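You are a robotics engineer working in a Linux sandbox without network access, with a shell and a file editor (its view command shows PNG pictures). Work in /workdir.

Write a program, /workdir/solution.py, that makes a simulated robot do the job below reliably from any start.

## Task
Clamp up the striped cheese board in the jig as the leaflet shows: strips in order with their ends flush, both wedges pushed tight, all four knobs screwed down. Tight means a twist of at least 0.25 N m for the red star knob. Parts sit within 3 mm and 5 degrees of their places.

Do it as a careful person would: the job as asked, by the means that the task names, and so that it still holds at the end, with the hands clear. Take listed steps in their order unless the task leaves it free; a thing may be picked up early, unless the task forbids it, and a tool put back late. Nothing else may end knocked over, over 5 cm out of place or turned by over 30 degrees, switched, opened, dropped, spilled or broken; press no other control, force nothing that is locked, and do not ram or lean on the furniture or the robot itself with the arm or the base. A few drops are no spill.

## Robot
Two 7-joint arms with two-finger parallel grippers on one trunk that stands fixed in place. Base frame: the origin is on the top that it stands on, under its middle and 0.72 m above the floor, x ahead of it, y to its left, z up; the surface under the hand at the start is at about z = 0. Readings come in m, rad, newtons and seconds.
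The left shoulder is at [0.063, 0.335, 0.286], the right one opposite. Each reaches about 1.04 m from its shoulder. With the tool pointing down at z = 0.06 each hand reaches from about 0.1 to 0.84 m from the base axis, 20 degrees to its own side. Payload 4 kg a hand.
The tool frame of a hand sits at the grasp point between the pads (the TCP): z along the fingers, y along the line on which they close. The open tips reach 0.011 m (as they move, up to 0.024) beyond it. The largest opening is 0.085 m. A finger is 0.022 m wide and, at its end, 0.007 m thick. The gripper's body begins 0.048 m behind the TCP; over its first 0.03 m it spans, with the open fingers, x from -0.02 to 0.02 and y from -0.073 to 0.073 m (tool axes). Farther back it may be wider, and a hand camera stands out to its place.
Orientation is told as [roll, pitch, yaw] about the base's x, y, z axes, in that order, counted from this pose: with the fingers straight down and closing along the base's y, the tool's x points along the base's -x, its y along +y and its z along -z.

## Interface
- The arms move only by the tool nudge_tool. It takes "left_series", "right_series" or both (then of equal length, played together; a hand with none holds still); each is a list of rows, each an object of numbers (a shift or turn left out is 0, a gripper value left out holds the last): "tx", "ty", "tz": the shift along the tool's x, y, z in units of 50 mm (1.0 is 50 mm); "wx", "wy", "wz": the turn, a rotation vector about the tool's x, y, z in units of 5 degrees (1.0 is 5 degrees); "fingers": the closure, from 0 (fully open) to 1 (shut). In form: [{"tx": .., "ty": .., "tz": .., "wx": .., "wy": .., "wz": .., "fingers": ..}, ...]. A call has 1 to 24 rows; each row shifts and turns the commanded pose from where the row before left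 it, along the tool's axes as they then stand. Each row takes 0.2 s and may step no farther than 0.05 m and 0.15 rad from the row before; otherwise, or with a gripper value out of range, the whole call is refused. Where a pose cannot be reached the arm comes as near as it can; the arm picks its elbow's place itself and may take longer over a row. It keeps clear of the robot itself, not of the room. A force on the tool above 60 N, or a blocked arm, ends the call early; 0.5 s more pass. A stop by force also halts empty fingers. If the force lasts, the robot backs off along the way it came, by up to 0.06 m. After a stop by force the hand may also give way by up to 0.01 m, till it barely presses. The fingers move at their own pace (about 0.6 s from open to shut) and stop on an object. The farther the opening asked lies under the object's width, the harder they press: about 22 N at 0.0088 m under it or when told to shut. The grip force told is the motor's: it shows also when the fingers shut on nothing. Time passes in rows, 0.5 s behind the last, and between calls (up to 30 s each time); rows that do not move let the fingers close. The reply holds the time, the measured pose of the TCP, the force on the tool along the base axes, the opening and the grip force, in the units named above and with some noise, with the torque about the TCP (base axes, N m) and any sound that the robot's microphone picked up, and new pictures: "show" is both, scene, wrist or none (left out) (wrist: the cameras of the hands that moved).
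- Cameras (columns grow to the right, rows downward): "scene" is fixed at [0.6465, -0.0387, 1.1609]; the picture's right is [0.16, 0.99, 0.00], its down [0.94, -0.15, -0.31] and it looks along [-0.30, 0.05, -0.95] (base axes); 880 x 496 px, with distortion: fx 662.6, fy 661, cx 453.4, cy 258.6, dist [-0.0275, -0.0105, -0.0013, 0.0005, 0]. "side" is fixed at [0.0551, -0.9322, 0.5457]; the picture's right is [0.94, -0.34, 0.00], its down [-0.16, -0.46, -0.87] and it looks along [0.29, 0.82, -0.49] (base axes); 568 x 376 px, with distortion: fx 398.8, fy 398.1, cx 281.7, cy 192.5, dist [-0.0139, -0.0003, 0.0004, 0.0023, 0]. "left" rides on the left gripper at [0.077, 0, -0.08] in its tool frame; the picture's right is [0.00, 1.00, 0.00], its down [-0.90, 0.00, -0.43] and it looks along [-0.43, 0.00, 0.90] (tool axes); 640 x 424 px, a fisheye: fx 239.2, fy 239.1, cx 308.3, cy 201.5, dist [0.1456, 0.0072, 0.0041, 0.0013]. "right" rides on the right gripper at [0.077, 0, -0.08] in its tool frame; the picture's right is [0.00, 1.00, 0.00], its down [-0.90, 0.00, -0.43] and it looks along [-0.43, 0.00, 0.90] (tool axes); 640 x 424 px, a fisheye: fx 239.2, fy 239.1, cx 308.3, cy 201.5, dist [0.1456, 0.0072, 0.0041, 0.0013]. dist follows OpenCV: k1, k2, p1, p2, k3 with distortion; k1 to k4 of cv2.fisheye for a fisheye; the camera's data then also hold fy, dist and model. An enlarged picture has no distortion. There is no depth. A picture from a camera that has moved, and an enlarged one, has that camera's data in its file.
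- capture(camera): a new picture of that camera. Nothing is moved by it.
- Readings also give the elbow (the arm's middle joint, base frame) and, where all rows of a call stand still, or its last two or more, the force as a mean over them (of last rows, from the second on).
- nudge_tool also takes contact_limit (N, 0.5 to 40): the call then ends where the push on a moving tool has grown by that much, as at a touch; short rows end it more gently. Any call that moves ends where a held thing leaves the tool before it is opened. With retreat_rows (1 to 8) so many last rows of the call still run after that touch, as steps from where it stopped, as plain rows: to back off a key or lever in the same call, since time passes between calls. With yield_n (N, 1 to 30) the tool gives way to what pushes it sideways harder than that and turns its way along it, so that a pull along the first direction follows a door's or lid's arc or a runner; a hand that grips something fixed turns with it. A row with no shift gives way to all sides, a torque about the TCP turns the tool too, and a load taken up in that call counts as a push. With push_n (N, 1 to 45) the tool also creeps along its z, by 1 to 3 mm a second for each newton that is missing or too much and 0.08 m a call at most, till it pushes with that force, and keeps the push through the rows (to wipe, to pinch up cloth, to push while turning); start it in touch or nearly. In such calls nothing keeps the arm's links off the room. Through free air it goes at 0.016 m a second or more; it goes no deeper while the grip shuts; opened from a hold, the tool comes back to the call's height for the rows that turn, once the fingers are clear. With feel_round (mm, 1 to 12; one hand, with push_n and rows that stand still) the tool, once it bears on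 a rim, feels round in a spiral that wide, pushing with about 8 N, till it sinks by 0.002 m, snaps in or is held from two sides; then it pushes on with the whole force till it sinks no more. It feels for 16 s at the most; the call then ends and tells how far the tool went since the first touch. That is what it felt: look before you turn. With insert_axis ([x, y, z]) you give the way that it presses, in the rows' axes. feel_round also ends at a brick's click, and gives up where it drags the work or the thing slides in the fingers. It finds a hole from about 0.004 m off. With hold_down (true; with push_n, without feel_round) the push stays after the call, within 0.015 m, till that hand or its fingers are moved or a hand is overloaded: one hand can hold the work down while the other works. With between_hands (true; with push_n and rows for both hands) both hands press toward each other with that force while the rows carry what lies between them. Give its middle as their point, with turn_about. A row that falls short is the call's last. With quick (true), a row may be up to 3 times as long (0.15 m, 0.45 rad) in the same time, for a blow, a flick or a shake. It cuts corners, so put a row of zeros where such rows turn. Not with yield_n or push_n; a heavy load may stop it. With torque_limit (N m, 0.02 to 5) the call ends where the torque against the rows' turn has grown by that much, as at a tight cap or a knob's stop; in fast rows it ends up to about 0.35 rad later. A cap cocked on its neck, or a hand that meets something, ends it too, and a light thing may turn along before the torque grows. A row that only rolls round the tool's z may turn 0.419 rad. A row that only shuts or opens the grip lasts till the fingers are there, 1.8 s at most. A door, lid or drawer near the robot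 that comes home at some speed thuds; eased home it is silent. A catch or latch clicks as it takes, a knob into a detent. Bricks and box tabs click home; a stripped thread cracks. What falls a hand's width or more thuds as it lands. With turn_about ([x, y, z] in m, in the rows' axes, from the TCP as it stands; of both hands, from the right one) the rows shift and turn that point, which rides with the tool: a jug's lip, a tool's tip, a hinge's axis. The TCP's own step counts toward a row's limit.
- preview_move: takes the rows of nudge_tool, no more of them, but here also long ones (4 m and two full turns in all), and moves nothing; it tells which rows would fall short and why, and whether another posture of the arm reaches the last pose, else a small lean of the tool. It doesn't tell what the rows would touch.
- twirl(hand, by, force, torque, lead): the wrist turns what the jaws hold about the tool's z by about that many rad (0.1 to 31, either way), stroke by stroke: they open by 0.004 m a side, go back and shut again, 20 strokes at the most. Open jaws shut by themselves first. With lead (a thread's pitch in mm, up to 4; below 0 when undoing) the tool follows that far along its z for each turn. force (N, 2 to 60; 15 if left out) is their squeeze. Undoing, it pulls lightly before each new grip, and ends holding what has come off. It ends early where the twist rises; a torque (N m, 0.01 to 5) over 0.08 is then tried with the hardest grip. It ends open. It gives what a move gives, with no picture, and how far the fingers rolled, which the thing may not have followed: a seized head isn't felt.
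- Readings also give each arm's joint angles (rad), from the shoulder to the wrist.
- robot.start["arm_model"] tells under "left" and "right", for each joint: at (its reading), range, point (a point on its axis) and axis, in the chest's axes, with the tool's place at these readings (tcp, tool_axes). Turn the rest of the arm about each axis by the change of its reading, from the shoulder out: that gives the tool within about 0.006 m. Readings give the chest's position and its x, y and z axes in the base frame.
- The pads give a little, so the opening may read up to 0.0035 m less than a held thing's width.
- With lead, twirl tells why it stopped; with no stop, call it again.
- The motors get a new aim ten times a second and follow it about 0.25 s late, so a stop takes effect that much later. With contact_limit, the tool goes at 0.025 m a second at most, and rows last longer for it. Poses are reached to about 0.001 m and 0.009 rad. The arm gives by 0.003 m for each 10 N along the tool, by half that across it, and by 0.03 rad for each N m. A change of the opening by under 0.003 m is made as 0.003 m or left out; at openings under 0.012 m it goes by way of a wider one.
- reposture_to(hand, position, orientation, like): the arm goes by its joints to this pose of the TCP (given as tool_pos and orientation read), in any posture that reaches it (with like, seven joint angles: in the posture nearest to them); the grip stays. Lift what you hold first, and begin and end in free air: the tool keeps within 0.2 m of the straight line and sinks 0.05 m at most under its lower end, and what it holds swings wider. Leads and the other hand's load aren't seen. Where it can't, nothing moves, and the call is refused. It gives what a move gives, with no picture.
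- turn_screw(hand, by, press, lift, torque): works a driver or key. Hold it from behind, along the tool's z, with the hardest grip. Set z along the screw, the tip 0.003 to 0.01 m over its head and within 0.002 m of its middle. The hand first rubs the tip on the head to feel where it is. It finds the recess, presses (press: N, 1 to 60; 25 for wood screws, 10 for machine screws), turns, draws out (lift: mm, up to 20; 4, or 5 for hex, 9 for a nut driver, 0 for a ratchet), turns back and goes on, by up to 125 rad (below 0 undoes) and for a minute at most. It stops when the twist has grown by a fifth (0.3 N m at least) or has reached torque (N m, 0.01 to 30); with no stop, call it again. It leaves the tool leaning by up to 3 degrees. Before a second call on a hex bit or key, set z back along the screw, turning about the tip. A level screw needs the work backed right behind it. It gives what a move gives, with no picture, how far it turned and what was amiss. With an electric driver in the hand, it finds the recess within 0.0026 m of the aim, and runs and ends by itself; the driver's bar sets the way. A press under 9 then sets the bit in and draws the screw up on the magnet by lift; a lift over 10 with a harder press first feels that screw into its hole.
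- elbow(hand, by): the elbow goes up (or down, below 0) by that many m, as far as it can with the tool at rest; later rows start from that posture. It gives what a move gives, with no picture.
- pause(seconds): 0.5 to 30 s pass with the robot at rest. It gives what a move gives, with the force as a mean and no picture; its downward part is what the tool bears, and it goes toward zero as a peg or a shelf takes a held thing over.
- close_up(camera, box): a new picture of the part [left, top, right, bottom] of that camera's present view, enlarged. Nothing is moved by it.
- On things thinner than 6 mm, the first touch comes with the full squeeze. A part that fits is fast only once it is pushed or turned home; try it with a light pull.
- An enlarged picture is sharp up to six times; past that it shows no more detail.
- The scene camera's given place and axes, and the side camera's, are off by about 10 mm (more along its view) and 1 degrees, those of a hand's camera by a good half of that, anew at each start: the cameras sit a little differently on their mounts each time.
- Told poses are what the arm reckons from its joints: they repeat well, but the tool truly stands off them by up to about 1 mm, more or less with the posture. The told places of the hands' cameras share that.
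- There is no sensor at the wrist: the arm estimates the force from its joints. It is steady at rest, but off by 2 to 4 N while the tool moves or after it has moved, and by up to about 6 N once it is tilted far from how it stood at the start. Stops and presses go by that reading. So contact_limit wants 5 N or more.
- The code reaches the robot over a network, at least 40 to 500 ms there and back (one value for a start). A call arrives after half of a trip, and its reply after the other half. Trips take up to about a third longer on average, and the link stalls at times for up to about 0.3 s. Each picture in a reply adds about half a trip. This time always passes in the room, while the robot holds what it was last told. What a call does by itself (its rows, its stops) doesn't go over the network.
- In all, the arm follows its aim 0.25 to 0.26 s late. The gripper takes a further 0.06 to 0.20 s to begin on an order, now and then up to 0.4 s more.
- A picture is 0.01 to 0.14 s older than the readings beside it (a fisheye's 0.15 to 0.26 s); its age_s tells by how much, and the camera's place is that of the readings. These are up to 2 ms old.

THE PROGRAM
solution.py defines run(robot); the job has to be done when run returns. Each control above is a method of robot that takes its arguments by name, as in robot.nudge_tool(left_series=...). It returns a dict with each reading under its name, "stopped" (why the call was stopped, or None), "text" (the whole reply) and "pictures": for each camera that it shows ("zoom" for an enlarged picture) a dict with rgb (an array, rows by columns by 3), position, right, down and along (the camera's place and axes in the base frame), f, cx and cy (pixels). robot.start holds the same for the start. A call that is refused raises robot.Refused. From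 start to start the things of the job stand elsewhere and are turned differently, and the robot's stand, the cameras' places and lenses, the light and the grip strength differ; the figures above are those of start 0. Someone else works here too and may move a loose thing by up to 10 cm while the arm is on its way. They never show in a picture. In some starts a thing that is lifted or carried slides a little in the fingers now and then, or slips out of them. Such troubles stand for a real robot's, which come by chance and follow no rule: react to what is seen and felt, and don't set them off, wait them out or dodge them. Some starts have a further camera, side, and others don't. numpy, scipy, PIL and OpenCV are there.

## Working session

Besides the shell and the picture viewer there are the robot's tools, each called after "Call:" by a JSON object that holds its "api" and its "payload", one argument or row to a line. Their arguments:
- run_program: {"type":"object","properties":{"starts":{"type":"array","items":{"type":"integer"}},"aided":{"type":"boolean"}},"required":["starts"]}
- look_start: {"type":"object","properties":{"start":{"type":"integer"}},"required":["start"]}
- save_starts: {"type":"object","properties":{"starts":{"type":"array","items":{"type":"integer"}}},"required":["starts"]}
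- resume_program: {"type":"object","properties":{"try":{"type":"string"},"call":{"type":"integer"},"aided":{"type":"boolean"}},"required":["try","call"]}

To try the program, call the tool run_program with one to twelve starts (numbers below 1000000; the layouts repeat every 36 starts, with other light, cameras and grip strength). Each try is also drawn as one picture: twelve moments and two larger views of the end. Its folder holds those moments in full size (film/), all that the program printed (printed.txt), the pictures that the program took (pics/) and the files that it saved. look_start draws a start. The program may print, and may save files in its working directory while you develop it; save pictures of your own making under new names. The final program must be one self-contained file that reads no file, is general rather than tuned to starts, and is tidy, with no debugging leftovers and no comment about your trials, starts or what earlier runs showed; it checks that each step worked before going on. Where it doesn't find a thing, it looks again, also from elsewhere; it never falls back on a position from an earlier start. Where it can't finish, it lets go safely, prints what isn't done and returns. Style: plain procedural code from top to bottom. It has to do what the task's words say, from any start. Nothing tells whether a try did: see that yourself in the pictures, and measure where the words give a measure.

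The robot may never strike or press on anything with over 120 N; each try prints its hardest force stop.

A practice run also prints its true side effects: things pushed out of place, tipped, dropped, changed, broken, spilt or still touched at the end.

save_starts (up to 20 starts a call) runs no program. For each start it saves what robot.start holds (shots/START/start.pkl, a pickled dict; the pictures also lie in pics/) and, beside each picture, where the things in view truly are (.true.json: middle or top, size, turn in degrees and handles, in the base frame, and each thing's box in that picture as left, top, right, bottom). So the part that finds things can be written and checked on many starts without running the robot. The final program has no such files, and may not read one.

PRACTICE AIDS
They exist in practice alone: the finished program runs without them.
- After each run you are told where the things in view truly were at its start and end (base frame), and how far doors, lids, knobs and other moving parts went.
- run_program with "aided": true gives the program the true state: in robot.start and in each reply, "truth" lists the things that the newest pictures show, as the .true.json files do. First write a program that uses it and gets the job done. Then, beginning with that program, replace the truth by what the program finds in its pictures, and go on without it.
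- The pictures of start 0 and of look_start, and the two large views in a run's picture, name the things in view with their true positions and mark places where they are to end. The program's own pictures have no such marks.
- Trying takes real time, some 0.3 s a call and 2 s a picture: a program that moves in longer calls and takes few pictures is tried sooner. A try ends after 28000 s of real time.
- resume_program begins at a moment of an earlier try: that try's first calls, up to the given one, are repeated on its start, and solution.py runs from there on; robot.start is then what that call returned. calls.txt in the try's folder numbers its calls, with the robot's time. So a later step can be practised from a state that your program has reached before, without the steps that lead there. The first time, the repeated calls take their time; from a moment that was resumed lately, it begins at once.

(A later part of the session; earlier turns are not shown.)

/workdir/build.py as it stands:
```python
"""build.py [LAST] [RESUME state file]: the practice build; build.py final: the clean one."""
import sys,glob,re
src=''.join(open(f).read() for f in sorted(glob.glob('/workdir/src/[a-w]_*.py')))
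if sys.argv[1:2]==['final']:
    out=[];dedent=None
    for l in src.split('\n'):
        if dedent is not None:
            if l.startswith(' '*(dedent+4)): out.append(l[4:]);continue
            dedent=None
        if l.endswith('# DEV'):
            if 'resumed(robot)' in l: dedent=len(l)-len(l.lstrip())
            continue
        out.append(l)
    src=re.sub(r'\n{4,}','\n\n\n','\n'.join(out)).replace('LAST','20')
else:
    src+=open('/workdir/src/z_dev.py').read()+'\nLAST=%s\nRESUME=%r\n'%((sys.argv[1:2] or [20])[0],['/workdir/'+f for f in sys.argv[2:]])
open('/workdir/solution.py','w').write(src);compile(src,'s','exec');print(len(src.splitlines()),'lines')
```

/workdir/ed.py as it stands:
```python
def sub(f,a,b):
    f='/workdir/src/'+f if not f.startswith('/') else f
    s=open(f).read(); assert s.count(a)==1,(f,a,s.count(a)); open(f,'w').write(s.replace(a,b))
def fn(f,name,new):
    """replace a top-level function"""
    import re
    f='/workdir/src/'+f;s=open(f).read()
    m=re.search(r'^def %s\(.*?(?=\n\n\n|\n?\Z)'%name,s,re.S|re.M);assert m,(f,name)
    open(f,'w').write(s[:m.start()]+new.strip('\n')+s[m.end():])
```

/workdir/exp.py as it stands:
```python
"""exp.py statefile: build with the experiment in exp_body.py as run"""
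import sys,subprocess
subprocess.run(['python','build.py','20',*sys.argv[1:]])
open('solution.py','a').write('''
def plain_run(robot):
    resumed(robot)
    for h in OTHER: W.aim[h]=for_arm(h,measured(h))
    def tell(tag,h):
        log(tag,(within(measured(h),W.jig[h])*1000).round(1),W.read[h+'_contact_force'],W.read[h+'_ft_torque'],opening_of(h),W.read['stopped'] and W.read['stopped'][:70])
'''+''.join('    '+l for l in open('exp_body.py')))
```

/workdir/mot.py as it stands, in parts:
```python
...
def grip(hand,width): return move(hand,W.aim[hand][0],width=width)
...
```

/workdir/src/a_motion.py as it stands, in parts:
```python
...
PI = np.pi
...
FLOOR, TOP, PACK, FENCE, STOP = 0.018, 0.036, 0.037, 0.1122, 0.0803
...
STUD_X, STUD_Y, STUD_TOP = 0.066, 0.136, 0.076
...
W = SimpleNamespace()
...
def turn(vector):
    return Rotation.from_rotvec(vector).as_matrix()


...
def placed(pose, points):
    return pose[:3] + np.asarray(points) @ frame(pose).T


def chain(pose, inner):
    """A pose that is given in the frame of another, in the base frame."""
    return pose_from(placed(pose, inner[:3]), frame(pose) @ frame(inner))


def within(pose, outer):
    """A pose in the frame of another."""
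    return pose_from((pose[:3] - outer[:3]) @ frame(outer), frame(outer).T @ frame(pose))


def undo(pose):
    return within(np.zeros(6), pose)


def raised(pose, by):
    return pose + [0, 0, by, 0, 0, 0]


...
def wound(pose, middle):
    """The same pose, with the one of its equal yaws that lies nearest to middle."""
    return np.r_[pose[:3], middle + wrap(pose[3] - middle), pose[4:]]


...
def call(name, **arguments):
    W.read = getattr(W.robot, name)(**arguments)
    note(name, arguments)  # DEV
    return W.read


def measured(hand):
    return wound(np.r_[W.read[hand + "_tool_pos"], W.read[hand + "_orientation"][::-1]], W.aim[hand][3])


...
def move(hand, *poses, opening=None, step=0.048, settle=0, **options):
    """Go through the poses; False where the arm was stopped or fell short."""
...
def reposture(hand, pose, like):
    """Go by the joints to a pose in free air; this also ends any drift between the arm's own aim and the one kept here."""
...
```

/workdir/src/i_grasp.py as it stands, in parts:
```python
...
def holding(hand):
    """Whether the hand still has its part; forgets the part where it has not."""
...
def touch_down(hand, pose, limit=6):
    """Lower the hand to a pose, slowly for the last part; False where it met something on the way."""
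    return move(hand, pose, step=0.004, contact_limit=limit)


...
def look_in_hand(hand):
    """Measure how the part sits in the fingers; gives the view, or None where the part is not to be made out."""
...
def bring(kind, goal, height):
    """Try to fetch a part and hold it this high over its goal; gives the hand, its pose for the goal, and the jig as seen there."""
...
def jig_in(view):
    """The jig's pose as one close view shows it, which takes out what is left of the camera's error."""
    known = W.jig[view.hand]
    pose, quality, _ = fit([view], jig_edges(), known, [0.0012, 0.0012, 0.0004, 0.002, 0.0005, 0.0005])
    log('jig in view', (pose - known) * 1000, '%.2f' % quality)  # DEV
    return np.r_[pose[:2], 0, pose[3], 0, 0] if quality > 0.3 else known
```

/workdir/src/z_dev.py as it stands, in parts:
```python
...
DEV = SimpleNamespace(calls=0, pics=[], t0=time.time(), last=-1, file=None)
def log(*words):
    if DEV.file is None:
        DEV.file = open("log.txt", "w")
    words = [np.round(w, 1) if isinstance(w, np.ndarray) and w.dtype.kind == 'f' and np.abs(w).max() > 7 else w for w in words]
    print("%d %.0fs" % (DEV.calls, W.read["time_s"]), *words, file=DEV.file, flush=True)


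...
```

View /workdir/v/a.png

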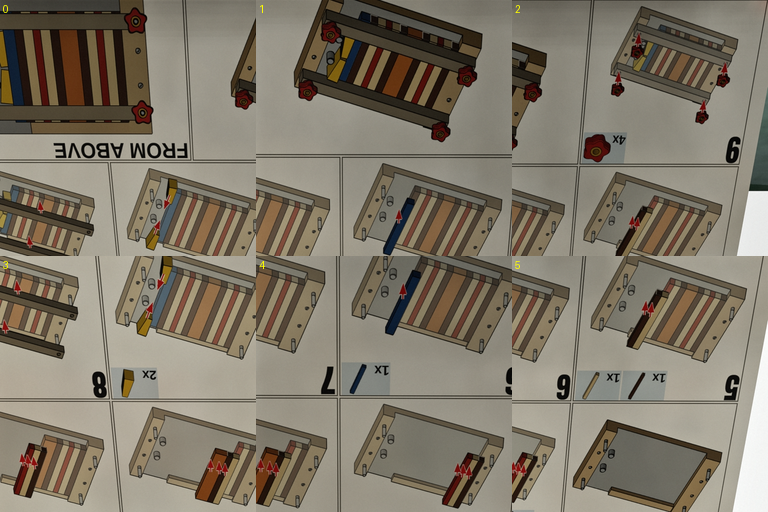

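```bash
cd /workdir && cp -r src src_0927c && python - <<'E'
from ed import sub,fn
fn('j_lay.py','creep_to','''
def creep_to(hand, pose):
    """Come to a pose more exactly than one move does, each time from the same side; gives what had to be added to the order."""
    extra, error = np.zeros((2, 6))
    for _ in range(4):
        extra += error * [1, 1, 0, 1, 1, 1]
        detour = pose + extra + [0.003, 0.003, 0.005, 0.025, 0, 0]
        move(hand, detour, detour, pose + extra, settle=1)
        error = pose - measured(hand)
        log('creep', error * 1000)  # DEV
        if np.abs(error[:2]).max() < 0.00035 and abs(error[3]) < 0.002:
            break
    return extra
''')
E
cat > exp_body.py <<'E'
home = np.r_[-STUD_X, STUD_Y, 0.072, 0, 0, 0]
hand, pose, jig = bring("knob", home, 0.03)
h=hand;part=W.held[h]
nominal=part.grip.copy()
pose=np.r_[placed(jig,home[:3])-turn([0,0,pose[3]])@part.grip[:3],pose[3],0,0]
for dx,dy in ((0,0),(1,0),(-1,0),(0,1),(0,-1),(2,0),(-2,0),(0,2),(0,-2),(3,0),(-3,0),(0,3),(0,-3),(3,3),(-4.5,0)):
    p=pose+np.r_[turn([0,0,pose[3]])@[dx/1000,dy/1000,0],0,0,0]
    p=p+creep_to(h,raised(p,0.02))
    touch_down(h,p,5)
    log('OFF',dx,dy,(measured(h)-p)*1000,W.read[h+'_contact_force'])
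    if measured(h)[2]>p[2]+0.0105:
        move(h,push_n=8,feel_round=5)
        log('FEEL',(measured(h)-p)*1000,W.read[h+'_contact_force'],W.read['text'].splitlines()[-2:])
        W.aim[h]=measured(h)
    move(h,raised(W.aim[h],0.022),step=0.004,contact_limit=12)
    reposture(h,raised(pose,0.03),W.read[h+'_joint angles'])
    if not holding(h): break
    if dx<0 or dy<0:
        look_in_hand(h);part.grip=nominal.copy()
E
python exp.py runs/020_start34/state_452.pkl
```

```text
1771 lines
```

Call:
{"api": "resume_program", "payload": {
  "try": "020_start34",
  "call": 452
}}

```text
start 34: the program ran to its end; ended at 955 s after 13 calls; force stops 0; side effects: none; picture: runs/028_start34/film.png
truly, at the start (base frame, m): walnut strip middle [0.151, 0.961, 0.01], turned 106.0 degrees; maple strip middle [0.309, 0.303, 0.016], turned -61.0 degrees; padauk strip middle [0.323, 0.813, 0.016], turned -93.0 degrees; maple strip middle [0.336, 0.148, 0.016], turned -73.0 degrees; walnut strip middle [0.345, 0.955, 0.016], turned -85.0 degrees; cherry strip middle [0.453, 0.107, 0.01], turned 3.0 degrees; walnut strip middle [0.328, 0.707, 0.016], turned -82.0 degrees; maple strip middle [0.345, 0.885, 0.016], turned -95.0 degrees; padauk strip middle [0.161, 0.074, 0.01], turned -102.0 degrees; maple strip middle [0.386, 0.753, 0.016], turned -90.0 degrees; walnut strip middle [0.314, 0.233, 0.016], turned -89.0 degrees; pressure bar middle [0.356, -0.024, 0.009], turned -109.0 degrees; yellow wedge middle [0.647, 0.24, 0.016], turned 137.0 degrees; clamping caul middle [0.5, 0.498, 0.012], turned -83.0 degrees; yellow wedge middle [0.445, 0.235, 0.016], turned 29.0 degrees; clamping caul middle [0.54, 0.145, 0.012], turned -97.0 degrees
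truly, at the end (base frame, m): walnut strip middle [0.347, 0.523, 0.028], turned -90.0 degrees; maple strip middle [0.347, 0.48, 0.028], turned -90.0 degrees; padauk strip middle [0.348, 0.494, 0.028], turned -90.0 degrees; maple strip middle [0.348, 0.61, 0.028], turned 90.0 degrees; walnut strip middle [0.348, 0.465, 0.028], turned 90.0 degrees; cherry strip middle [0.347, 0.545, 0.028], turned 90.0 degrees; walnut strip middle [0.348, 0.625, 0.028], turned 90.0 degrees; maple strip middle [0.347, 0.582, 0.028], turned -90.0 degrees; padauk strip middle [0.348, 0.596, 0.028], turned -90.0 degrees; maple strip middle [0.347, 0.508, 0.028], turned 90.0 degrees; walnut strip middle [0.347, 0.567, 0.028], turned -90.0 degrees; pressure bar middle [0.348, 0.449, 0.027], turned -90.0 degrees; yellow wedge middle [0.375, 0.432, 0.034], turned 84.0 degrees; clamping caul middle [0.415, 0.52, 0.049], turned -90.0 degrees; yellow wedge middle [0.323, 0.432, 0.034], turned -85.0 degrees; clamping caul middle [0.283, 0.519, 0.049], turned 90.0 degrees
resumed /020_start34/state_452.pkl 0.7
Traceback (most recent call last):
  File "solution.py", line 1763, in run
    plain_run(robot)
    ~~~~~~~~~^^^^^^^
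  File "solution.py", line 1780, in plain_run
    h=hand;part=W.held[h]
                ~~~~~~^^^
KeyError: None

time 955 real 24
```

```bash
cd /workdir && cut -c1-220 runs/028_start34/log.txt | head -20
```

```text
452 932s plan left knob [0.475 0.958 0.011 1.23  0.    0.014] hold [-0.003  0.     0.021  3.142  0.15   0.   ] 0.0525 cost 2.07 False
455 936s lies [0.475 0.958 0.011] [0.758 0.518 0.436 0.595] edges 0.62 9.5
455 936s look knob [ -0.7  -0.6  -1.5 -14.1  14.6   6.7] 0 0.62
455 936s settled [  0.2   0.6   1.5  -1.2 -14.6   0. ] [ 474.2  957.6   11.  1214.5   -0.    20.9]
458 942s grip knob 36.5 for 36.5 41.8 [ 0.264 -0.007 -0.173  2.101 -1.    -4.   ]
459 943s aside left [0.213 0.839 0.032 0.    0.15  0.   ]
465 955s Traceback (most recent call last):
  File "solution.py", line 1763, in run
    plain_run(robot)
    ~~~~~~~~~^^^^^^^
  File "solution.py", line 1780, in plain_run
    h=hand;part=W.held[h]
                ~~~~~~^^^
KeyError: None
```

```bash
cd /workdir && python - <<'E'
s=open('exp_body.py').read()
s=s.replace('hand, pose, jig = bring("knob", home, 0.03)\n','for _ in range(4):\n    hand, pose, jig = bring("knob", home, 0.03)\n    if hand: break\n')
open('exp_body.py','w').write(s)
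E
python exp.py runs/020_start34/state_452.pkl
```

```text
1771 lines
```

Call:
{"api": "resume_program", "payload": {
  "try": "020_start34",
  "call": 452
}}

```text
start 34: the program ran to its end; ended at 1185 s after 129 calls; force stops 0; side effects: gb knob1 is still touched; picture: runs/029_start34/film.png
truly, at the start (base frame, m): walnut strip middle [0.151, 0.961, 0.01], turned 106.0 degrees; maple strip middle [0.309, 0.303, 0.016], turned -61.0 degrees; padauk strip middle [0.323, 0.813, 0.016], turned -93.0 degrees; maple strip middle [0.336, 0.148, 0.016], turned -73.0 degrees; walnut strip middle [0.345, 0.955, 0.016], turned -85.0 degrees; cherry strip middle [0.453, 0.107, 0.01], turned 3.0 degrees; walnut strip middle [0.328, 0.707, 0.016], turned -82.0 degrees; maple strip middle [0.345, 0.885, 0.016], turned -95.0 degrees; padauk strip middle [0.161, 0.074, 0.01], turned -102.0 degrees; maple strip middle [0.386, 0.753, 0.016], turned -90.0 degrees; walnut strip middle [0.314, 0.233, 0.016], turned -89.0 degrees; pressure bar middle [0.356, -0.024, 0.009], turned -109.0 degrees; yellow wedge middle [0.647, 0.24, 0.016], turned 137.0 degrees; clamping caul middle [0.5, 0.498, 0.012], turned -83.0 degrees; yellow wedge middle [0.445, 0.235, 0.016], turned 29.0 degrees; clamping caul middle [0.54, 0.145, 0.012], turned -97.0 degrees
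truly, at the end (base frame, m): walnut strip middle [0.347, 0.523, 0.028], turned -90.0 degrees; maple strip middle [0.347, 0.48, 0.028], turned -90.0 degrees; padauk strip middle [0.348, 0.494, 0.028], turned -90.0 degrees; maple strip middle [0.348, 0.61, 0.028], turned 90.0 degrees; walnut strip middle [0.348, 0.465, 0.028], turned 90.0 degrees; cherry strip middle [0.347, 0.545, 0.028], turned 90.0 degrees; walnut strip middle [0.348, 0.625, 0.028], turned 90.0 degrees; maple strip middle [0.347, 0.582, 0.028], turned -90.0 degrees; padauk strip middle [0.348, 0.596, 0.028], turned -90.0 degrees; maple strip middle [0.347, 0.508, 0.028], turned 90.0 degrees; walnut strip middle [0.347, 0.567, 0.028], turned -90.0 degrees; pressure bar middle [0.348, 0.449, 0.027], turned -90.0 degrees; yellow wedge middle [0.375, 0.432, 0.034], turned 84.0 degrees; clamping caul middle [0.415, 0.52, 0.049], turned -90.0 degrees; yellow wedge middle [0.323, 0.432, 0.034], turned -85.0 degrees; clamping caul middle [0.283, 0.519, 0.049], turned 90.0 degrees
resumed /020_start34/state_452.pkl 0.7
time 1185 real 308
```

```bash
cd /workdir && grep -v creep runs/029_start34/log.txt | cut -c1-200 | tail -48; grep creep runs/029_start34/log.txt | head -12
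```

```text
475 971s in hand knob [-0.6  0.4  1.8  4.4 37.8  0.9] 0.58 [-2.5  0.5  3.9  4.4 72.3  1.2] 0.65
475 971s jig in view [ 0.035 -0.233 -0.152 -0.61  -0.003 -0.06 ] 0.34
480 979s OFF 0 0 [ 0.6  0.4  8.8  2.9  3.  -3. ] [-1.4, 0.0, 2.7]
484 984s OFF 1 0 [1.3 1.4 8.7 2.  3.  0. ] [1.9, 1.7, 2.5]
488 990s OFF -1 0 [-0.6 -0.2  8.7  2.   0.   0. ] [0.1, -1.2, 1.1]
491 992s in hand knob [-1.6 -0.1  1.8  1.6 15.9  1.8] 0.62 [-2.1 -0.   2.4  0.4 25.   2.6] 0.63
496 1000s OFF 0 1 [ 0.1  0.9 11.1 -0.1  2.   1. ] [0.3, 1.0, -0.7]
497 1018s FEEL [ 0.1  0.9  8.5  8.9  0.  -3. ] [1.2, 1.7, 4.8] ['chest position: [-0.0, -0.0, 0.2859]', 'chest axes: [[1.0, 0.0, 0.0], [0.0, 1.0, 0.0], [0.0, 0.0, 1.0]]']
504 1028s OFF 0 -1 [ 1.6 -0.3  8.4 -1.1 -2.   1. ] [-1.2, -1.7, 1.1]
507 1030s in hand knob [-1.3  0.5  1.7  0.9 19.5  0.5] 0.62 [-2.2  0.5  2.8  5.9 36.6  0.3] 0.64
509 1034s OFF 2 0 [1.7 1.5 8.2 2.  7.  2. ] [-0.4, 1.4, 1.5]
513 1040s OFF -2 0 [-0.9 -0.2 13.9 -1.   2.   2. ] [-0.2, 0.2, 3.7]
514 1057s FEEL [-1.5 -0.4  7.6 -8.  -7.   4. ] [4.2, -0.9, 9.1] ['chest position: [-0.0, -0.0, 0.2859]', 'chest axes: [[1.0, 0.0, 0.0001], [0.0, 1.0, 0.0002], [-0.0001, -0.0002, 1.0]]']
517 1060s in hand knob [-1.3  0.2  2.2 -2.9 17.1  0.2] 0.61 [-2.5  0.3  3.5  0.6 38.5  0.2] 0.65
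522 1068s OFF 0 2 [ 0.9  0.6 15.5 -1.1 -2.  -1. ] [-0.2, -0.3, 2.9]
523 1072s STOP nudge_tool stopped in row 1 (left hand): it sank and bears again, or is held from two sides; the commanded pose is now the measured one []
523 1072s move ended left stopped in row 1 (left hand): it sank and bears again, or is held from two sides; the commanded pose is now the measured one [ 0.283  0.654  0.105 -2.523  0.     0.004] [ 0.2
523 1072s FEEL [-1.   2.1  7.7 -1.1 -7.  -1. ] [-1.8, -1.1, 2.2] ['chest axes: [[1.0, 0.0, 0.0], [0.0, 1.0, 0.0], [0.0, 0.0, 1.0]]', 'stopped in row 1 (left hand): it sank and bears again, or is held 
530 1081s OFF 0 -2 [ 0.6  0.  14.7  1.9  1.   2. ] [-0.8, -0.2, 0.7]
531 1099s FEEL [ 1.6 -1.7  7.4 -9.1 -2.  -2. ] [-1.6, 1.9, 4.4] ['chest position: [-0.0, -0.0, 0.2859]', 'chest axes: [[1.0, 0.0, 0.0], [0.0, 1.0, 0.0001], [0.0, -0.0001, 1.0]]']
534 1102s in hand knob [-0.8  0.   2.1 -0.9 13.9  0.3] 0.62 [-1.8  0.   3.2  0.7 32.5  0.4] 0.65
539 1110s OFF 3 0 [-0.  -0.2 15.1  2.9  1.   1. ] [-0.9, -1.5, -0.3]
540 1115s STOP nudge_tool stopped in row 1 (left hand): it sank and bears again, or is held from two sides; the commanded pose is now the measured one []
540 1115s move ended left stopped in row 1 (left hand): it sank and bears again, or is held from two sides; the commanded pose is now the measured one [ 0.279  0.653  0.105 -2.52   0.001 -0.003] [ 0.2
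540 1115s FEEL [3.2 2.4 7.5 1.9 1.  3. ] [-0.7, -0.8, 3.2] ['chest axes: [[1.0, 0.0, 0.0], [0.0, 1.0, 0.0], [0.0, 0.0, 1.0]]', 'stopped in row 1 (left hand): it sank and bears again, or is held from t
547 1124s OFF -3 0 [ 0.8 -0.2 14.9 -0.1  0.   0. ] [-0.4, -2.0, 2.3]
548 1128s STOP nudge_tool stopped in row 1 (left hand): it sank and bears again, or is held from two sides; the commanded pose is now the measured one []
548 1128s move ended left stopped in row 1 (left hand): it sank and bears again, or is held from two sides; the commanded pose is now the measured one [ 0.284  0.657  0.105 -2.522  0.     0.   ] [ 0.2
548 1128s FEEL [-2.1 -1.5  7.7  1.9 -2.   2. ] [-0.7, -1.1, 1.2] ['chest axes: [[1.0, 0.0, 0.0], [0.0, 1.0, 0.0], [0.0, 0.0, 1.0]]', 'stopped in row 1 (left hand): it sank and bears again, or is held 
551 1131s in hand knob [-1.1 -0.   1.9  6.2 19.4  0.9] 0.62 [-2.2 -0.   3.1  8.5 37.8  1. ] 0.65
556 1139s OFF 0 3 [ 0.3 -0.3 15.3 -0.1 -1.  -2. ] [1.3, 0.6, 1.3]
557 1144s STOP nudge_tool stopped in row 1 (left hand): it sank and bears again, or is held from two sides; the commanded pose is now the measured one []
557 1144s move ended left stopped in row 1 (left hand): it sank and bears again, or is held from two sides; the commanded pose is now the measured one [ 0.284  0.653  0.105 -2.522  0.004  0.003] [ 0.2
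557 1144s FEEL [-1.8  3.3  7.7 -0.1 -1.  -3. ] [1.1, 0.5, 3.0] ['chest axes: [[1.0, 0.0, 0.0], [0.0, 1.0, 0.0], [0.0, 0.0, 1.0]]', 'stopped in row 1 (left hand): it sank and bears again, or is held fr
561 1149s OFF 0 -3 [ 0.1  0.1 15.3 -1.   1.   0. ] [0.9, -1.3, 2.8]
562 1153s STOP nudge_tool stopped in row 1 (left hand): it sank and bears again, or is held from two sides; the commanded pose is now the measured one []
562 1153s move ended left stopped in row 1 (left hand): it sank and bears again, or is held from two sides; the commanded pose is now the measured one [ 0.28   0.658  0.105 -2.519  0.     0.   ] [ 0.2
562 1153s FEEL [ 1.6 -2.   7.8 -1.   3.   2. ] [0.6, 0.0, 3.4] ['chest axes: [[1.0, 0.0, 0.0], [0.0, 1.0, 0.0], [0.0, 0.0, 1.0]]', 'stopped in row 1 (left hand): it sank and bears again, or is held fr
565 1155s in hand knob [-1.5  0.1  2.2  7.8 16.3  0.6] 0.62 [-2.5  0.1  3.3  6.5 32.7  1.2] 0.63
570 1163s OFF 3 3 [ 0.9 -0.1 15.3 -0.1 -2.   4. ] [-1.8, -1.2, 2.7]
571 1168s STOP nudge_tool stopped in row 1 (left hand): it sank and bears again, or is held from two sides; the commanded pose is now the measured one []
571 1168s move ended left stopped in row 1 (left hand): it sank and bears again, or is held from two sides; the commanded pose is now the measured one [ 0.281  0.651  0.105 -2.519  0.002  0.003] [ 0.2
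571 1168s FEEL [ 0.9  4.5  7.8  0.9  1.  -1. ] [0.3, -1.0, 3.2] ['chest axes: [[1.0, 0.0, 0.0], [0.0, 1.0, 0.0], [0.0, 0.0, 1.0]]', 'stopped in row 1 (left hand): it sank and bears again, or is held f
577 1176s OFF -4.5 0 [ 0.6  0.3 15.4  2.9  1.  -4. ] [-0.5, 1.4, 2.0]
578 1182s STOP nudge_tool stopped in row 1 (left hand): it sank and bears again, or is held from two sides; the commanded pose is now the measured one []
578 1182s move ended left stopped in row 1 (left hand): it sank and bears again, or is held from two sides; the commanded pose is now the measured one [ 0.285  0.658  0.105 -2.52   0.     0.001] [ 0.2
578 1182s FEEL [-3.5 -2.2  7.6  0.9  0.   1. ] [-0.3, 0.5, 1.9] ['chest axes: [[1.0, 0.0, 0.0], [0.0, 1.0, 0.0], [0.0, 0.0, 1.0]]', 'stopped in row 1 (left hand): it sank and bears again, or is held f
581 1185s in hand knob [-2.  -0.   2.   8.7 21.7  1. ] 0.62 [-3.  -0.   3.1 13.1 39.5  0.9] 0.64
476 973s creep [-0.452 -0.033  0.033  0.034  0.    -2.   ]
477 974s creep [ 0.648  0.367  0.133  1.034  0.    -2.   ]
478 976s creep [-0.452 -0.033 -0.067  3.034  0.     5.   ]
479 977s creep [-0.352  0.367  0.433 -6.966  0.    -3.   ]
483 983s creep [-0.064  0.284  0.233 -1.966  0.     0.   ]
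487 988s creep [-0.04  -0.049 -0.467 -1.966 -2.     0.   ]
492 994s creep [-0.369  0.055 -0.167 -1.966  0.    -2.   ]
493 996s creep [ 0.431  0.355 -0.067 -1.966  0.    -2.   ]
494 997s creep [-0.469 -0.545  0.233  1.034  0.     0.   ]
495 999s creep [ 0.531 -0.145 -0.367  3.034  0.     3.   ]
500 1022s creep [-0.135 -0.52   0.433 -0.966  3.    -3.   ]
501 1023s creep [-0.335  0.48  -0.167  1.034 -2.     7.   ]
```

```bash
cd /workdir && python - <<'E'
from ed import sub,fn
sub('j_lay.py','extra += error * [1, 1, 0, 1, 1, 1]','extra += error * [0.5, 0.5, 0, 0.5, 0.5, 0.5]')
sub('j_lay.py','if np.abs(error[:2]).max() < 0.00035 and abs(error[3]) < 0.002:','if np.abs(error[:2]).max() < 0.0005 and abs(error[3]) < 0.0025:')
E
cat > exp_body.py <<'E'
home = np.r_[STUD_X, 0, FLOOR + 0.019 + 0.012, PI / 2, 0, 0]
for _ in range(4):
    hand, pose, jig = bring("caul", home, 0.052)
    if hand: break
h=hand;part=W.held[h]
place=within(jig,chain(pose,part.grip))
for dx,dy,dyaw in ((0,0,0),(2.5,0,0),(0,2.5,0),(0,0,10),(0,0,-10),(0,-2.5,0),(0,1.5,-12),(0,1.5,12),(-2.5,2,0),(0,0,18),(0,0,0)):
    pose=wound(chain(chain(jig,place),undo(part.grip)),pose[3])
    p=pose+np.r_[turn([0,0,pose[3]])@[dx/1000,dy/1000,0],dyaw/1000,0,0]
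    p=p+creep_to(h,raised(p,0.045))
    touch_down(h,raised(p,-0.004),6)
    log('OFF',dx,dy,dyaw,(measured(h)-p)*1000,W.read[h+'_contact_force'])
    if measured(h)[2]>p[2]+0.004:
        call('nudge_tool',**{h+'_series':[{}]},push_n=8,feel_round=4)
        log('FEEL',(measured(h)-p)*1000,W.read[h+'_contact_force'],(W.read['stopped'] or '')[28:100])
        W.aim[h]=measured(h)
    move(h,np.r_[W.aim[h][:2],pose[2]+0.06,W.aim[h][3:]],step=0.004)
    reposture(h,raised(pose,0.06),W.read[h+'_joint angles'])
    if not holding(h): break
    v=look_in_hand(h)
    if v: jig=jig_in(v)
E
python exp.py runs/019_start34/state_398.pkl
```

```text
1771 lines
```

Call:
{"api": "resume_program", "payload": {
  "try": "019_start34",
  "call": 398
}}

```text
start 34: the program ran to its end; ended at 823 s after 109 calls; force stops 66, the hardest at 90 N; side effects: gb strip5 is still touched; gb caul0 is still touched; picture: runs/030_start34/film.png
truly, at the start (base frame, m): walnut strip middle [0.151, 0.961, 0.01], turned 106.0 degrees; maple strip middle [0.309, 0.303, 0.016], turned -61.0 degrees; padauk strip middle [0.323, 0.813, 0.016], turned -93.0 degrees; maple strip middle [0.336, 0.148, 0.016], turned -73.0 degrees; walnut strip middle [0.345, 0.955, 0.016], turned -85.0 degrees; cherry strip middle [0.453, 0.107, 0.01], turned 3.0 degrees; walnut strip middle [0.328, 0.707, 0.016], turned -82.0 degrees; maple strip middle [0.345, 0.885, 0.016], turned -95.0 degrees; padauk strip middle [0.161, 0.074, 0.01], turned -102.0 degrees; maple strip middle [0.386, 0.753, 0.016], turned -90.0 degrees; walnut strip middle [0.314, 0.233, 0.016], turned -89.0 degrees; pressure bar middle [0.356, -0.024, 0.009], turned -109.0 degrees; yellow wedge middle [0.647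, 0.24, 0.016], turned 137.0 degrees; clamping caul middle [0.5, 0.498, 0.012], turned -83.0 degrees; yellow wedge middle [0.445, 0.235, 0.016], turned 29.0 degrees; clamping caul middle [0.54, 0.145, 0.012], turned -97.0 degrees
truly, at the end (base frame, m): walnut strip middle [0.348, 0.522, 0.028], turned -90.0 degrees; maple strip middle [0.339, 0.479, 0.028], turned -90.0 degrees; padauk strip middle [0.338, 0.493, 0.028], turned -90.0 degrees; maple strip middle [0.348, 0.61, 0.028], turned 90.0 degrees; walnut strip middle [0.344, 0.464, 0.028], turned 90.0 degrees; cherry strip middle [0.348, 0.545, 0.027], turned 90.0 degrees; walnut strip middle [0.348, 0.625, 0.028], turned 90.0 degrees; maple strip middle [0.347, 0.582, 0.028], turned -90.0 degrees; padauk strip middle [0.348, 0.596, 0.028], turned -90.0 degrees; maple strip middle [0.337, 0.507, 0.028], turned 90.0 degrees; walnut strip middle [0.345, 0.567, 0.028], turned -90.0 degrees; pressure bar middle [0.348, 0.448, 0.027], turned -90.0 degrees; yellow wedge middle [0.4, 0.428, 0.034], turned 88.0 degrees; clamping caul middle [0.288, 0.566, 0.051], turned 104.0 degrees; yellow wedge middle [0.282, 0.422, 0.034], turned -76.0 degrees; clamping caul middle [0.54, 0.145, 0.012], turned -97.0 degrees
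resumed /019_start34/state_398.pkl 1.6
time 823 real 291
```

```bash
cd /workdir && grep "OFF\|FEEL\|in hand\|STOP\|LOST\|Error" runs/030_start34/log.txt | cut -c1-170 | tail -48; grep creep runs/030_start34/log.txt | head -12
```

```text
460 754s STOP nudge_tool stopped in row 7 (left hand): the force on the tool passed its limit at 71 N (the readings are from after the stop); the commanded pose is now th
461 755s STOP reposture_to stopped (left hand): the force on the tool passed its limit at 81 N (the readings are from after the stop); the commanded pose is now the measu
462 755s in hand caul [23.6  0.9 -0.1 -0.3  8.7  0.1] 0.17 [23.9  0.2 -0.6  0.4 91.9 -0. ] 0.20
463 757s STOP nudge_tool stopped in row 3 (left hand): the force on the tool passed its limit at 69 N (the readings are from after the stop); the commanded pose is now th
464 758s STOP nudge_tool stopped in row 3 (left hand): the force on the tool passed its limit at 85 N (the readings are from after the stop); the commanded pose is now th
465 759s STOP nudge_tool stopped in row 4 (left hand): the force on the tool passed its limit at 70 N (the readings are from after the stop); the commanded pose is now th
466 760s STOP nudge_tool stopped in row 4 (left hand): the force on the tool passed its limit at 73 N (the readings are from after the stop); the commanded pose is now th
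467 762s OFF 0 1.5 -12 [-85.4 -11.   87.9 297.6 -14.6 195.4] [-6.5, -3.4, 7.1]
468 765s FEEL [-97.2 -14.1  88.1 276.6 -16.6 197.4] [-6.4, -0.2, 10.5] 
469 767s STOP nudge_tool stopped in row 7 (left hand): the force on the tool passed its limit at 68 N (the readings are from after the stop); the commanded pose is now th
470 768s STOP reposture_to stopped (left hand): the force on the tool passed its limit at 81 N (the readings are from after the stop); the commanded pose is now the measu
471 768s in hand caul [25.7 -0.8  0.1  0.2 -0.4 -0. ] 0.20 [25.7 -0.8 -0.8  0.4 -3.  -0. ] 0.20
472 770s STOP nudge_tool stopped in row 3 (left hand): the force on the tool passed its limit at 83 N (the readings are from after the stop); the commanded pose is now th
473 771s STOP nudge_tool stopped in row 3 (left hand): the force on the tool passed its limit at 72 N (the readings are from after the stop); the commanded pose is now th
474 772s STOP nudge_tool stopped in row 4 (left hand): the force on the tool passed its limit at 81 N (the readings are from after the stop); the commanded pose is now th
475 774s STOP nudge_tool stopped in row 4 (left hand): the force on the tool passed its limit at 78 N (the readings are from after the stop); the commanded pose is now th
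476 775s OFF 0 1.5 12 [-77.2  -8.4  87.3 274.1 -14.6 176.4] [-6.2, -1.6, 7.0]
477 780s FEEL [-86.6 -11.5  87.7 274.1 -17.6 181.4] [-9.4, 2.2, 8.8] 
478 782s STOP nudge_tool stopped in row 7 (left hand): the force on the tool passed its limit at 70 N (the readings are from after the stop); the commanded pose is now th
479 783s STOP reposture_to stopped (left hand): the force on the tool passed its limit at 76 N (the readings are from after the stop); the commanded pose is now the measu
480 783s in hand caul [23.9 -2.   0.1 -0.2  0.3 -0. ] 0.16 [ 24.    0.1  -4.7  -3.6 113.5   0.1] 0.18
481 785s STOP nudge_tool stopped in row 3 (left hand): the force on the tool passed its limit at 68 N (the readings are from after the stop); the commanded pose is now th
482 786s STOP nudge_tool stopped in row 3 (left hand): the force on the tool passed its limit at 81 N (the readings are from after the stop); the commanded pose is now th
483 787s STOP nudge_tool stopped in row 4 (left hand): the force on the tool passed its limit at 72 N (the readings are from after the stop); the commanded pose is now th
484 788s STOP nudge_tool stopped in row 4 (left hand): the force on the tool passed its limit at 73 N (the readings are from after the stop); the commanded pose is now th
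485 790s OFF -2.5 2 0 [-79.9  -2.4  87.8 282.1 -18.6 171.9] [-8.7, -5.5, 9.9]
486 792s FEEL [-90.7  -5.2  88.  269.1 -20.6 173.9] [-6.8, -1.9, 7.4] 
487 795s STOP nudge_tool stopped in row 8 (left hand): the force on the tool passed its limit at 72 N (the readings are from after the stop); the commanded pose is now th
488 796s STOP reposture_to stopped (left hand): the force on the tool passed its limit at 80 N (the readings are from after the stop); the commanded pose is now the measu
489 796s in hand caul [22.8 -0.6 -0.2  3.9  4.4 -0.2] 0.17 [22.6  0.6 -4.4 -2.1 95.9  0.5] 0.24
490 797s STOP nudge_tool stopped in row 3 (left hand): the force on the tool passed its limit at 68 N (the readings are from after the stop); the commanded pose is now th
491 799s STOP nudge_tool stopped in row 3 (left hand): the force on the tool passed its limit at 79 N (the readings are from after the stop); the commanded pose is now th
492 800s STOP nudge_tool stopped in row 3 (left hand): the force on the tool passed its limit at 86 N (the readings are from after the stop); the commanded pose is now th
493 801s STOP nudge_tool stopped in row 4 (left hand): the force on the tool passed its limit at 75 N (the readings are from after the stop); the commanded pose is now th
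494 802s OFF 0 0 18 [-104.2   -7.3   88.7  229.1   -7.6  278.4] [-5.7, -5.0, 7.6]
495 806s FEEL [-117.5   -9.4   88.7  206.1   -9.6  274.4] [-4.0, -0.3, 8.0] 
496 808s STOP nudge_tool stopped in row 7 (left hand): the force on the tool passed its limit at 65 N (the readings are from after the stop); the commanded pose is now th
497 810s STOP reposture_to stopped (left hand): the force on the tool passed its limit at 74 N (the readings are from after the stop); the commanded pose is now the measu
498 810s in hand caul [22.3 -2.3 -0.3  1.7  2.6 -0.2] 0.16 [21.5 -2.8 -2.3  4.5 62.4 -0.3] 0.24
499 811s STOP nudge_tool stopped in row 3 (left hand): the force on the tool passed its limit at 68 N (the readings are from after the stop); the commanded pose is now th
500 812s STOP nudge_tool stopped in row 3 (left hand): the force on the tool passed its limit at 77 N (the readings are from after the stop); the commanded pose is now th
501 814s STOP nudge_tool stopped in row 4 (left hand): the force on the tool passed its limit at 70 N (the readings are from after the stop); the commanded pose is now th
502 815s STOP nudge_tool stopped in row 4 (left hand): the force on the tool passed its limit at 70 N (the readings are from after the stop); the commanded pose is now th
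503 816s OFF 0 0 0 [-111.4   -2.7   88.7  253.6  -22.6  293.4] [-5.1, -4.2, 6.7]
504 820s FEEL [-124.1   -4.8   88.7  236.6  -22.6  298.4] [-6.1, 0.0, 7.5] 
505 822s STOP nudge_tool stopped in row 7 (left hand): the force on the tool passed its limit at 69 N (the readings are from after the stop); the commanded pose is now th
506 823s STOP reposture_to stopped (left hand): the force on the tool passed its limit at 75 N (the readings are from after the stop); the commanded pose is now the measu
507 823s in hand caul [22.5 -0.3  0.3 -2.  -4.7  0. ] 0.12 [ 22.5  -3.    2.1   6.3 -34.1  -0.5] 0.16
409 666s creep [ -19.6   -0.   -41.7 -423.4   -0.2   -2.6]
410 668s creep [ -10.7    7.   -41.  -152.4   -2.2   -7.6]
411 669s creep [ -3.6  11.3 -40.9 -45.4  -5.2  -4.6]
412 670s creep [  6.4  12.8 -41.1  -5.4  -6.2  -9.6]
418 686s creep [  31.1   12.7  -42.3 -162.4   -2.2  -16.6]
419 688s creep [  32.9   11.1  -42.4 -150.4   -0.2  -26.6]
420 689s creep [  24.7    9.1  -41.9 -103.4   -2.2  -21.6]
421 690s creep [ 29.    8.8 -43.  -59.4  -9.2 -77.6]
427 700s creep [  46.8    9.8  -45.3 -121.4   -6.2 -101.6]
428 702s creep [  50.2    8.9  -43.8 -102.4    2.8 -124.6]
429 703s creep [  42.4    6.9  -43.8  -91.4    2.8 -105.6]
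430 704s creep [ 21.8   4.8 -42.3 -70.4   0.8 -49.6]
```

```bash
cd /workdir && python - <<'E'
s=open('exp_body.py').read()
s=s.replace('place=within(jig,chain(pose,part.grip))','place=within(chain(pose,part.grip),jig)')
s=s.replace("    touch_down(h,raised(p,-0.004),6)\n","    if abs(measured(h)[2]-p[2]-0.045)>0.003: break\n    touch_down(h,raised(p,-0.004),6)\n")
s=s.replace("    if v: jig=jig_in(v)\n","    if not v: break\n    jig=jig_in(v)\n")
open('exp_body.py','w').write(s)
E
python exp.py runs/019_start34/state_398.pkl
```

```text
1771 lines
```

Call:
{"api": "resume_program", "payload": {
  "try": "019_start34",
  "call": 398
}}

```text
start 34: the program ran to its end; ended at 775 s after 64 calls; force stops 0; side effects: none; picture: runs/031_start34/film.png
truly, at the start (base frame, m): walnut strip middle [0.151, 0.961, 0.01], turned 106.0 degrees; maple strip middle [0.309, 0.303, 0.016], turned -61.0 degrees; padauk strip middle [0.323, 0.813, 0.016], turned -93.0 degrees; maple strip middle [0.336, 0.148, 0.016], turned -73.0 degrees; walnut strip middle [0.345, 0.955, 0.016], turned -85.0 degrees; cherry strip middle [0.453, 0.107, 0.01], turned 3.0 degrees; walnut strip middle [0.328, 0.707, 0.016], turned -82.0 degrees; maple strip middle [0.345, 0.885, 0.016], turned -95.0 degrees; padauk strip middle [0.161, 0.074, 0.01], turned -102.0 degrees; maple strip middle [0.386, 0.753, 0.016], turned -90.0 degrees; walnut strip middle [0.314, 0.233, 0.016], turned -89.0 degrees; pressure bar middle [0.356, -0.024, 0.009], turned -109.0 degrees; yellow wedge middle [0.647, 0.24, 0.016], turned 137.0 degrees; clamping caul middle [0.5, 0.498, 0.012], turned -83.0 degrees; yellow wedge middle [0.445, 0.235, 0.016], turned 29.0 degrees; clamping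 caul middle [0.54, 0.145, 0.012], turned -97.0 degrees
truly, at the end (base frame, m): walnut strip middle [0.347, 0.523, 0.028], turned -90.0 degrees; maple strip middle [0.348, 0.48, 0.028], turned -90.0 degrees; padauk strip middle [0.348, 0.494, 0.028], turned -90.0 degrees; maple strip middle [0.348, 0.61, 0.028], turned 90.0 degrees; walnut strip middle [0.348, 0.465, 0.028], turned 90.0 degrees; cherry strip middle [0.347, 0.545, 0.028], turned 90.0 degrees; walnut strip middle [0.348, 0.625, 0.028], turned 90.0 degrees; maple strip middle [0.347, 0.582, 0.028], turned -90.0 degrees; padauk strip middle [0.348, 0.596, 0.028], turned -90.0 degrees; maple strip middle [0.347, 0.508, 0.028], turned 90.0 degrees; walnut strip middle [0.347, 0.567, 0.028], turned -90.0 degrees; pressure bar middle [0.348, 0.449, 0.027], turned -90.0 degrees; yellow wedge middle [0.375, 0.432, 0.034], turned 84.0 degrees; clamping caul middle [0.412, 0.521, 0.072], turned -91.0 degrees; yellow wedge middle [0.323, 0.432, 0.034], turned -85.0 degrees; clamping caul middle [0.54, 0.145, 0.012], turned -97.0 degrees
resumed /019_start34/state_398.pkl 1.6
time 775 real 184
```

```bash
cd /workdir && grep "OFF\|FEEL\|in hand\|STOP\|LOST\|Error" runs/031_start34/log.txt | cut -c1-150 | head -42; grep creep runs/031_start34/log.txt | head -8
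```

```text
408 661s in hand caul [ 0.325  0.586 -0.327  0.688  5.086 -0.076] 0.57 [ 0.259  0.546 -0.958  0.402  1.226 -0.082] 0.57
411 668s OFF 0 0 0 [ 0.894  0.022 -0.568  0.038 -4.629  0.12 ] [-0.4, -0.3, 1.7]
414 673s in hand caul [-0.1 -0.3 -0.2 -0.6  7.1 -0.2] 0.56 [-0.1 -0.3  0.3 -0.3 11.7 -0.1] 0.57
416 676s OFF 2.5 0 0 [ 0.8  0.6 38.   2.1 -3.2  4.2] [-1.0, 1.0, 1.6]
417 682s STOP nudge_tool stopped in row 1 (left hand): it sank and bears again, or is held from two sides; the commanded pose is now the measured one 
417 682s FEEL [ 0.8  3.4 -1.2  2.1  8.8  4.2] [-0.9, -2.3, 1.1] : it sank and bears again, or is held from two sides; the commanded pose
420 686s in hand caul [-0.3 -0.1 -0.3 -3.5 11.1  0.6] 0.56 [-0.3 -0.1  1.  -3.3 21.8  0.8] 0.58
424 693s OFF 0 2.5 0 [-0.8  0.1 35.5 -3.6  1.8 -2.8] [-0.6, 0.7, -0.5]
425 697s STOP nudge_tool stopped in row 1 (left hand): it sank and bears again, or is held from two sides; the commanded pose is now the measured one 
425 697s FEEL [ -1.8   0.5  -1.8  -1.6 -16.2  13.2] [-1.2, -0.4, 0.8] : it sank and bears again, or is held from two sides; the commanded pose
428 702s in hand caul [   0.     0.1    0.3 6283.3   -0.5   -0.5] 0.59 [   0.1    0.2    1.9 6283.8   11.1   -0.5] 0.59
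433 712s OFF 0 0 10 [ 0.2  0.4 -2.  -1.5 -8.2 -0.7] [0.1, 0.6, 1.2]
436 717s in hand caul [ 0.061 -0.349  0.266 -4.577  1.215  0.536] 0.59 [ 0.1 -0.3  2.3 -4.  17.   0.5] 0.61
439 724s OFF 0 0 -10 [ 0.387  0.432 -1.726  1.717 -5.652 -0.768] [0.4, 0.1, 1.7]
442 728s in hand caul [-0.021  0.307  0.141  6.059  2.098 -0.275] 0.56 [-0.   0.4  2.   6.5 17.5 -0.3] 0.58
444 734s OFF 0 -2.5 0 [ 1.743  0.034 -1.267  0.226 -5.203  2.905] [1.9, 1.4, 2.9]
447 739s in hand caul [ 0.331  0.106  0.064  0.565  5.98  -0.493] 0.59 [ 0.3  0.2  1.8  1.1 19.4 -0.5] 0.60
452 747s OFF 0 1.5 -12 [ 1.2 -0.2 31.4  0.3  6.5  4. ] [-0.2, -0.5, -0.1]
453 756s STOP nudge_tool stopped in row 1 (left hand): it sank and bears again, or is held from two sides; the commanded pose is now the measured one 
453 756s FEEL [ -0.8   1.4  -1.9  10.3 -76.5   0. ] [-0.6, 2.0, 2.6] : it sank and bears again, or is held from two sides; the commanded pose
456 761s in hand caul [ -0.7   0.4   1.    1.  -29.1   0.6] 0.53 [ -0.4   0.2  -1.3  -0.8 -61.    0.3] 0.57
459 766s OFF 0 1.5 12 [ 0.4  1.1 24.5  5.7 -2.1  3.2] [0.6, 1.5, 1.6]
460 772s STOP nudge_tool stopped in row 1 (left hand): it sank and bears again, or is held from two sides; the commanded pose is now the measured one 
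460 772s FEEL [-0.8  0.9 10.4 -6.3 -2.1  3.2] [0.7, -0.3, 1.3] : it sank and bears again, or is held from two sides; the commanded pose
461 774s STOP nudge_tool stopped in row 12 (left hand): the held thing left the tool; the commanded pose is now the measured one []
462 775s LOST caul [ 0.415  0.559  0.131 -1.569  0.007  0.003]
409 663s creep [-0.462  0.585  0.068  1.975  1.086 -0.08 ]
410 664s creep [ 0.238 -0.215 -0.132 -1.025  0.086 -0.08 ]
415 675s creep [-0.118  0.335  0.466 -2.071  0.222 -0.25 ]
421 688s creep [ 0.215  0.588 -0.127  0.798 -0.63   2.395]
422 690s creep [-1.085 -0.212 -0.227  0.798  0.37  -1.605]
423 691s creep [ 0.215 -0.212 -0.227 -1.202 -2.63  -2.605]
429 704s creep [-0.167 -0.247 -0.057 -2.818 -3.11  -3.139]
430 705s creep [-0.467  0.253 -0.357 -2.818 -0.11   4.861]
```

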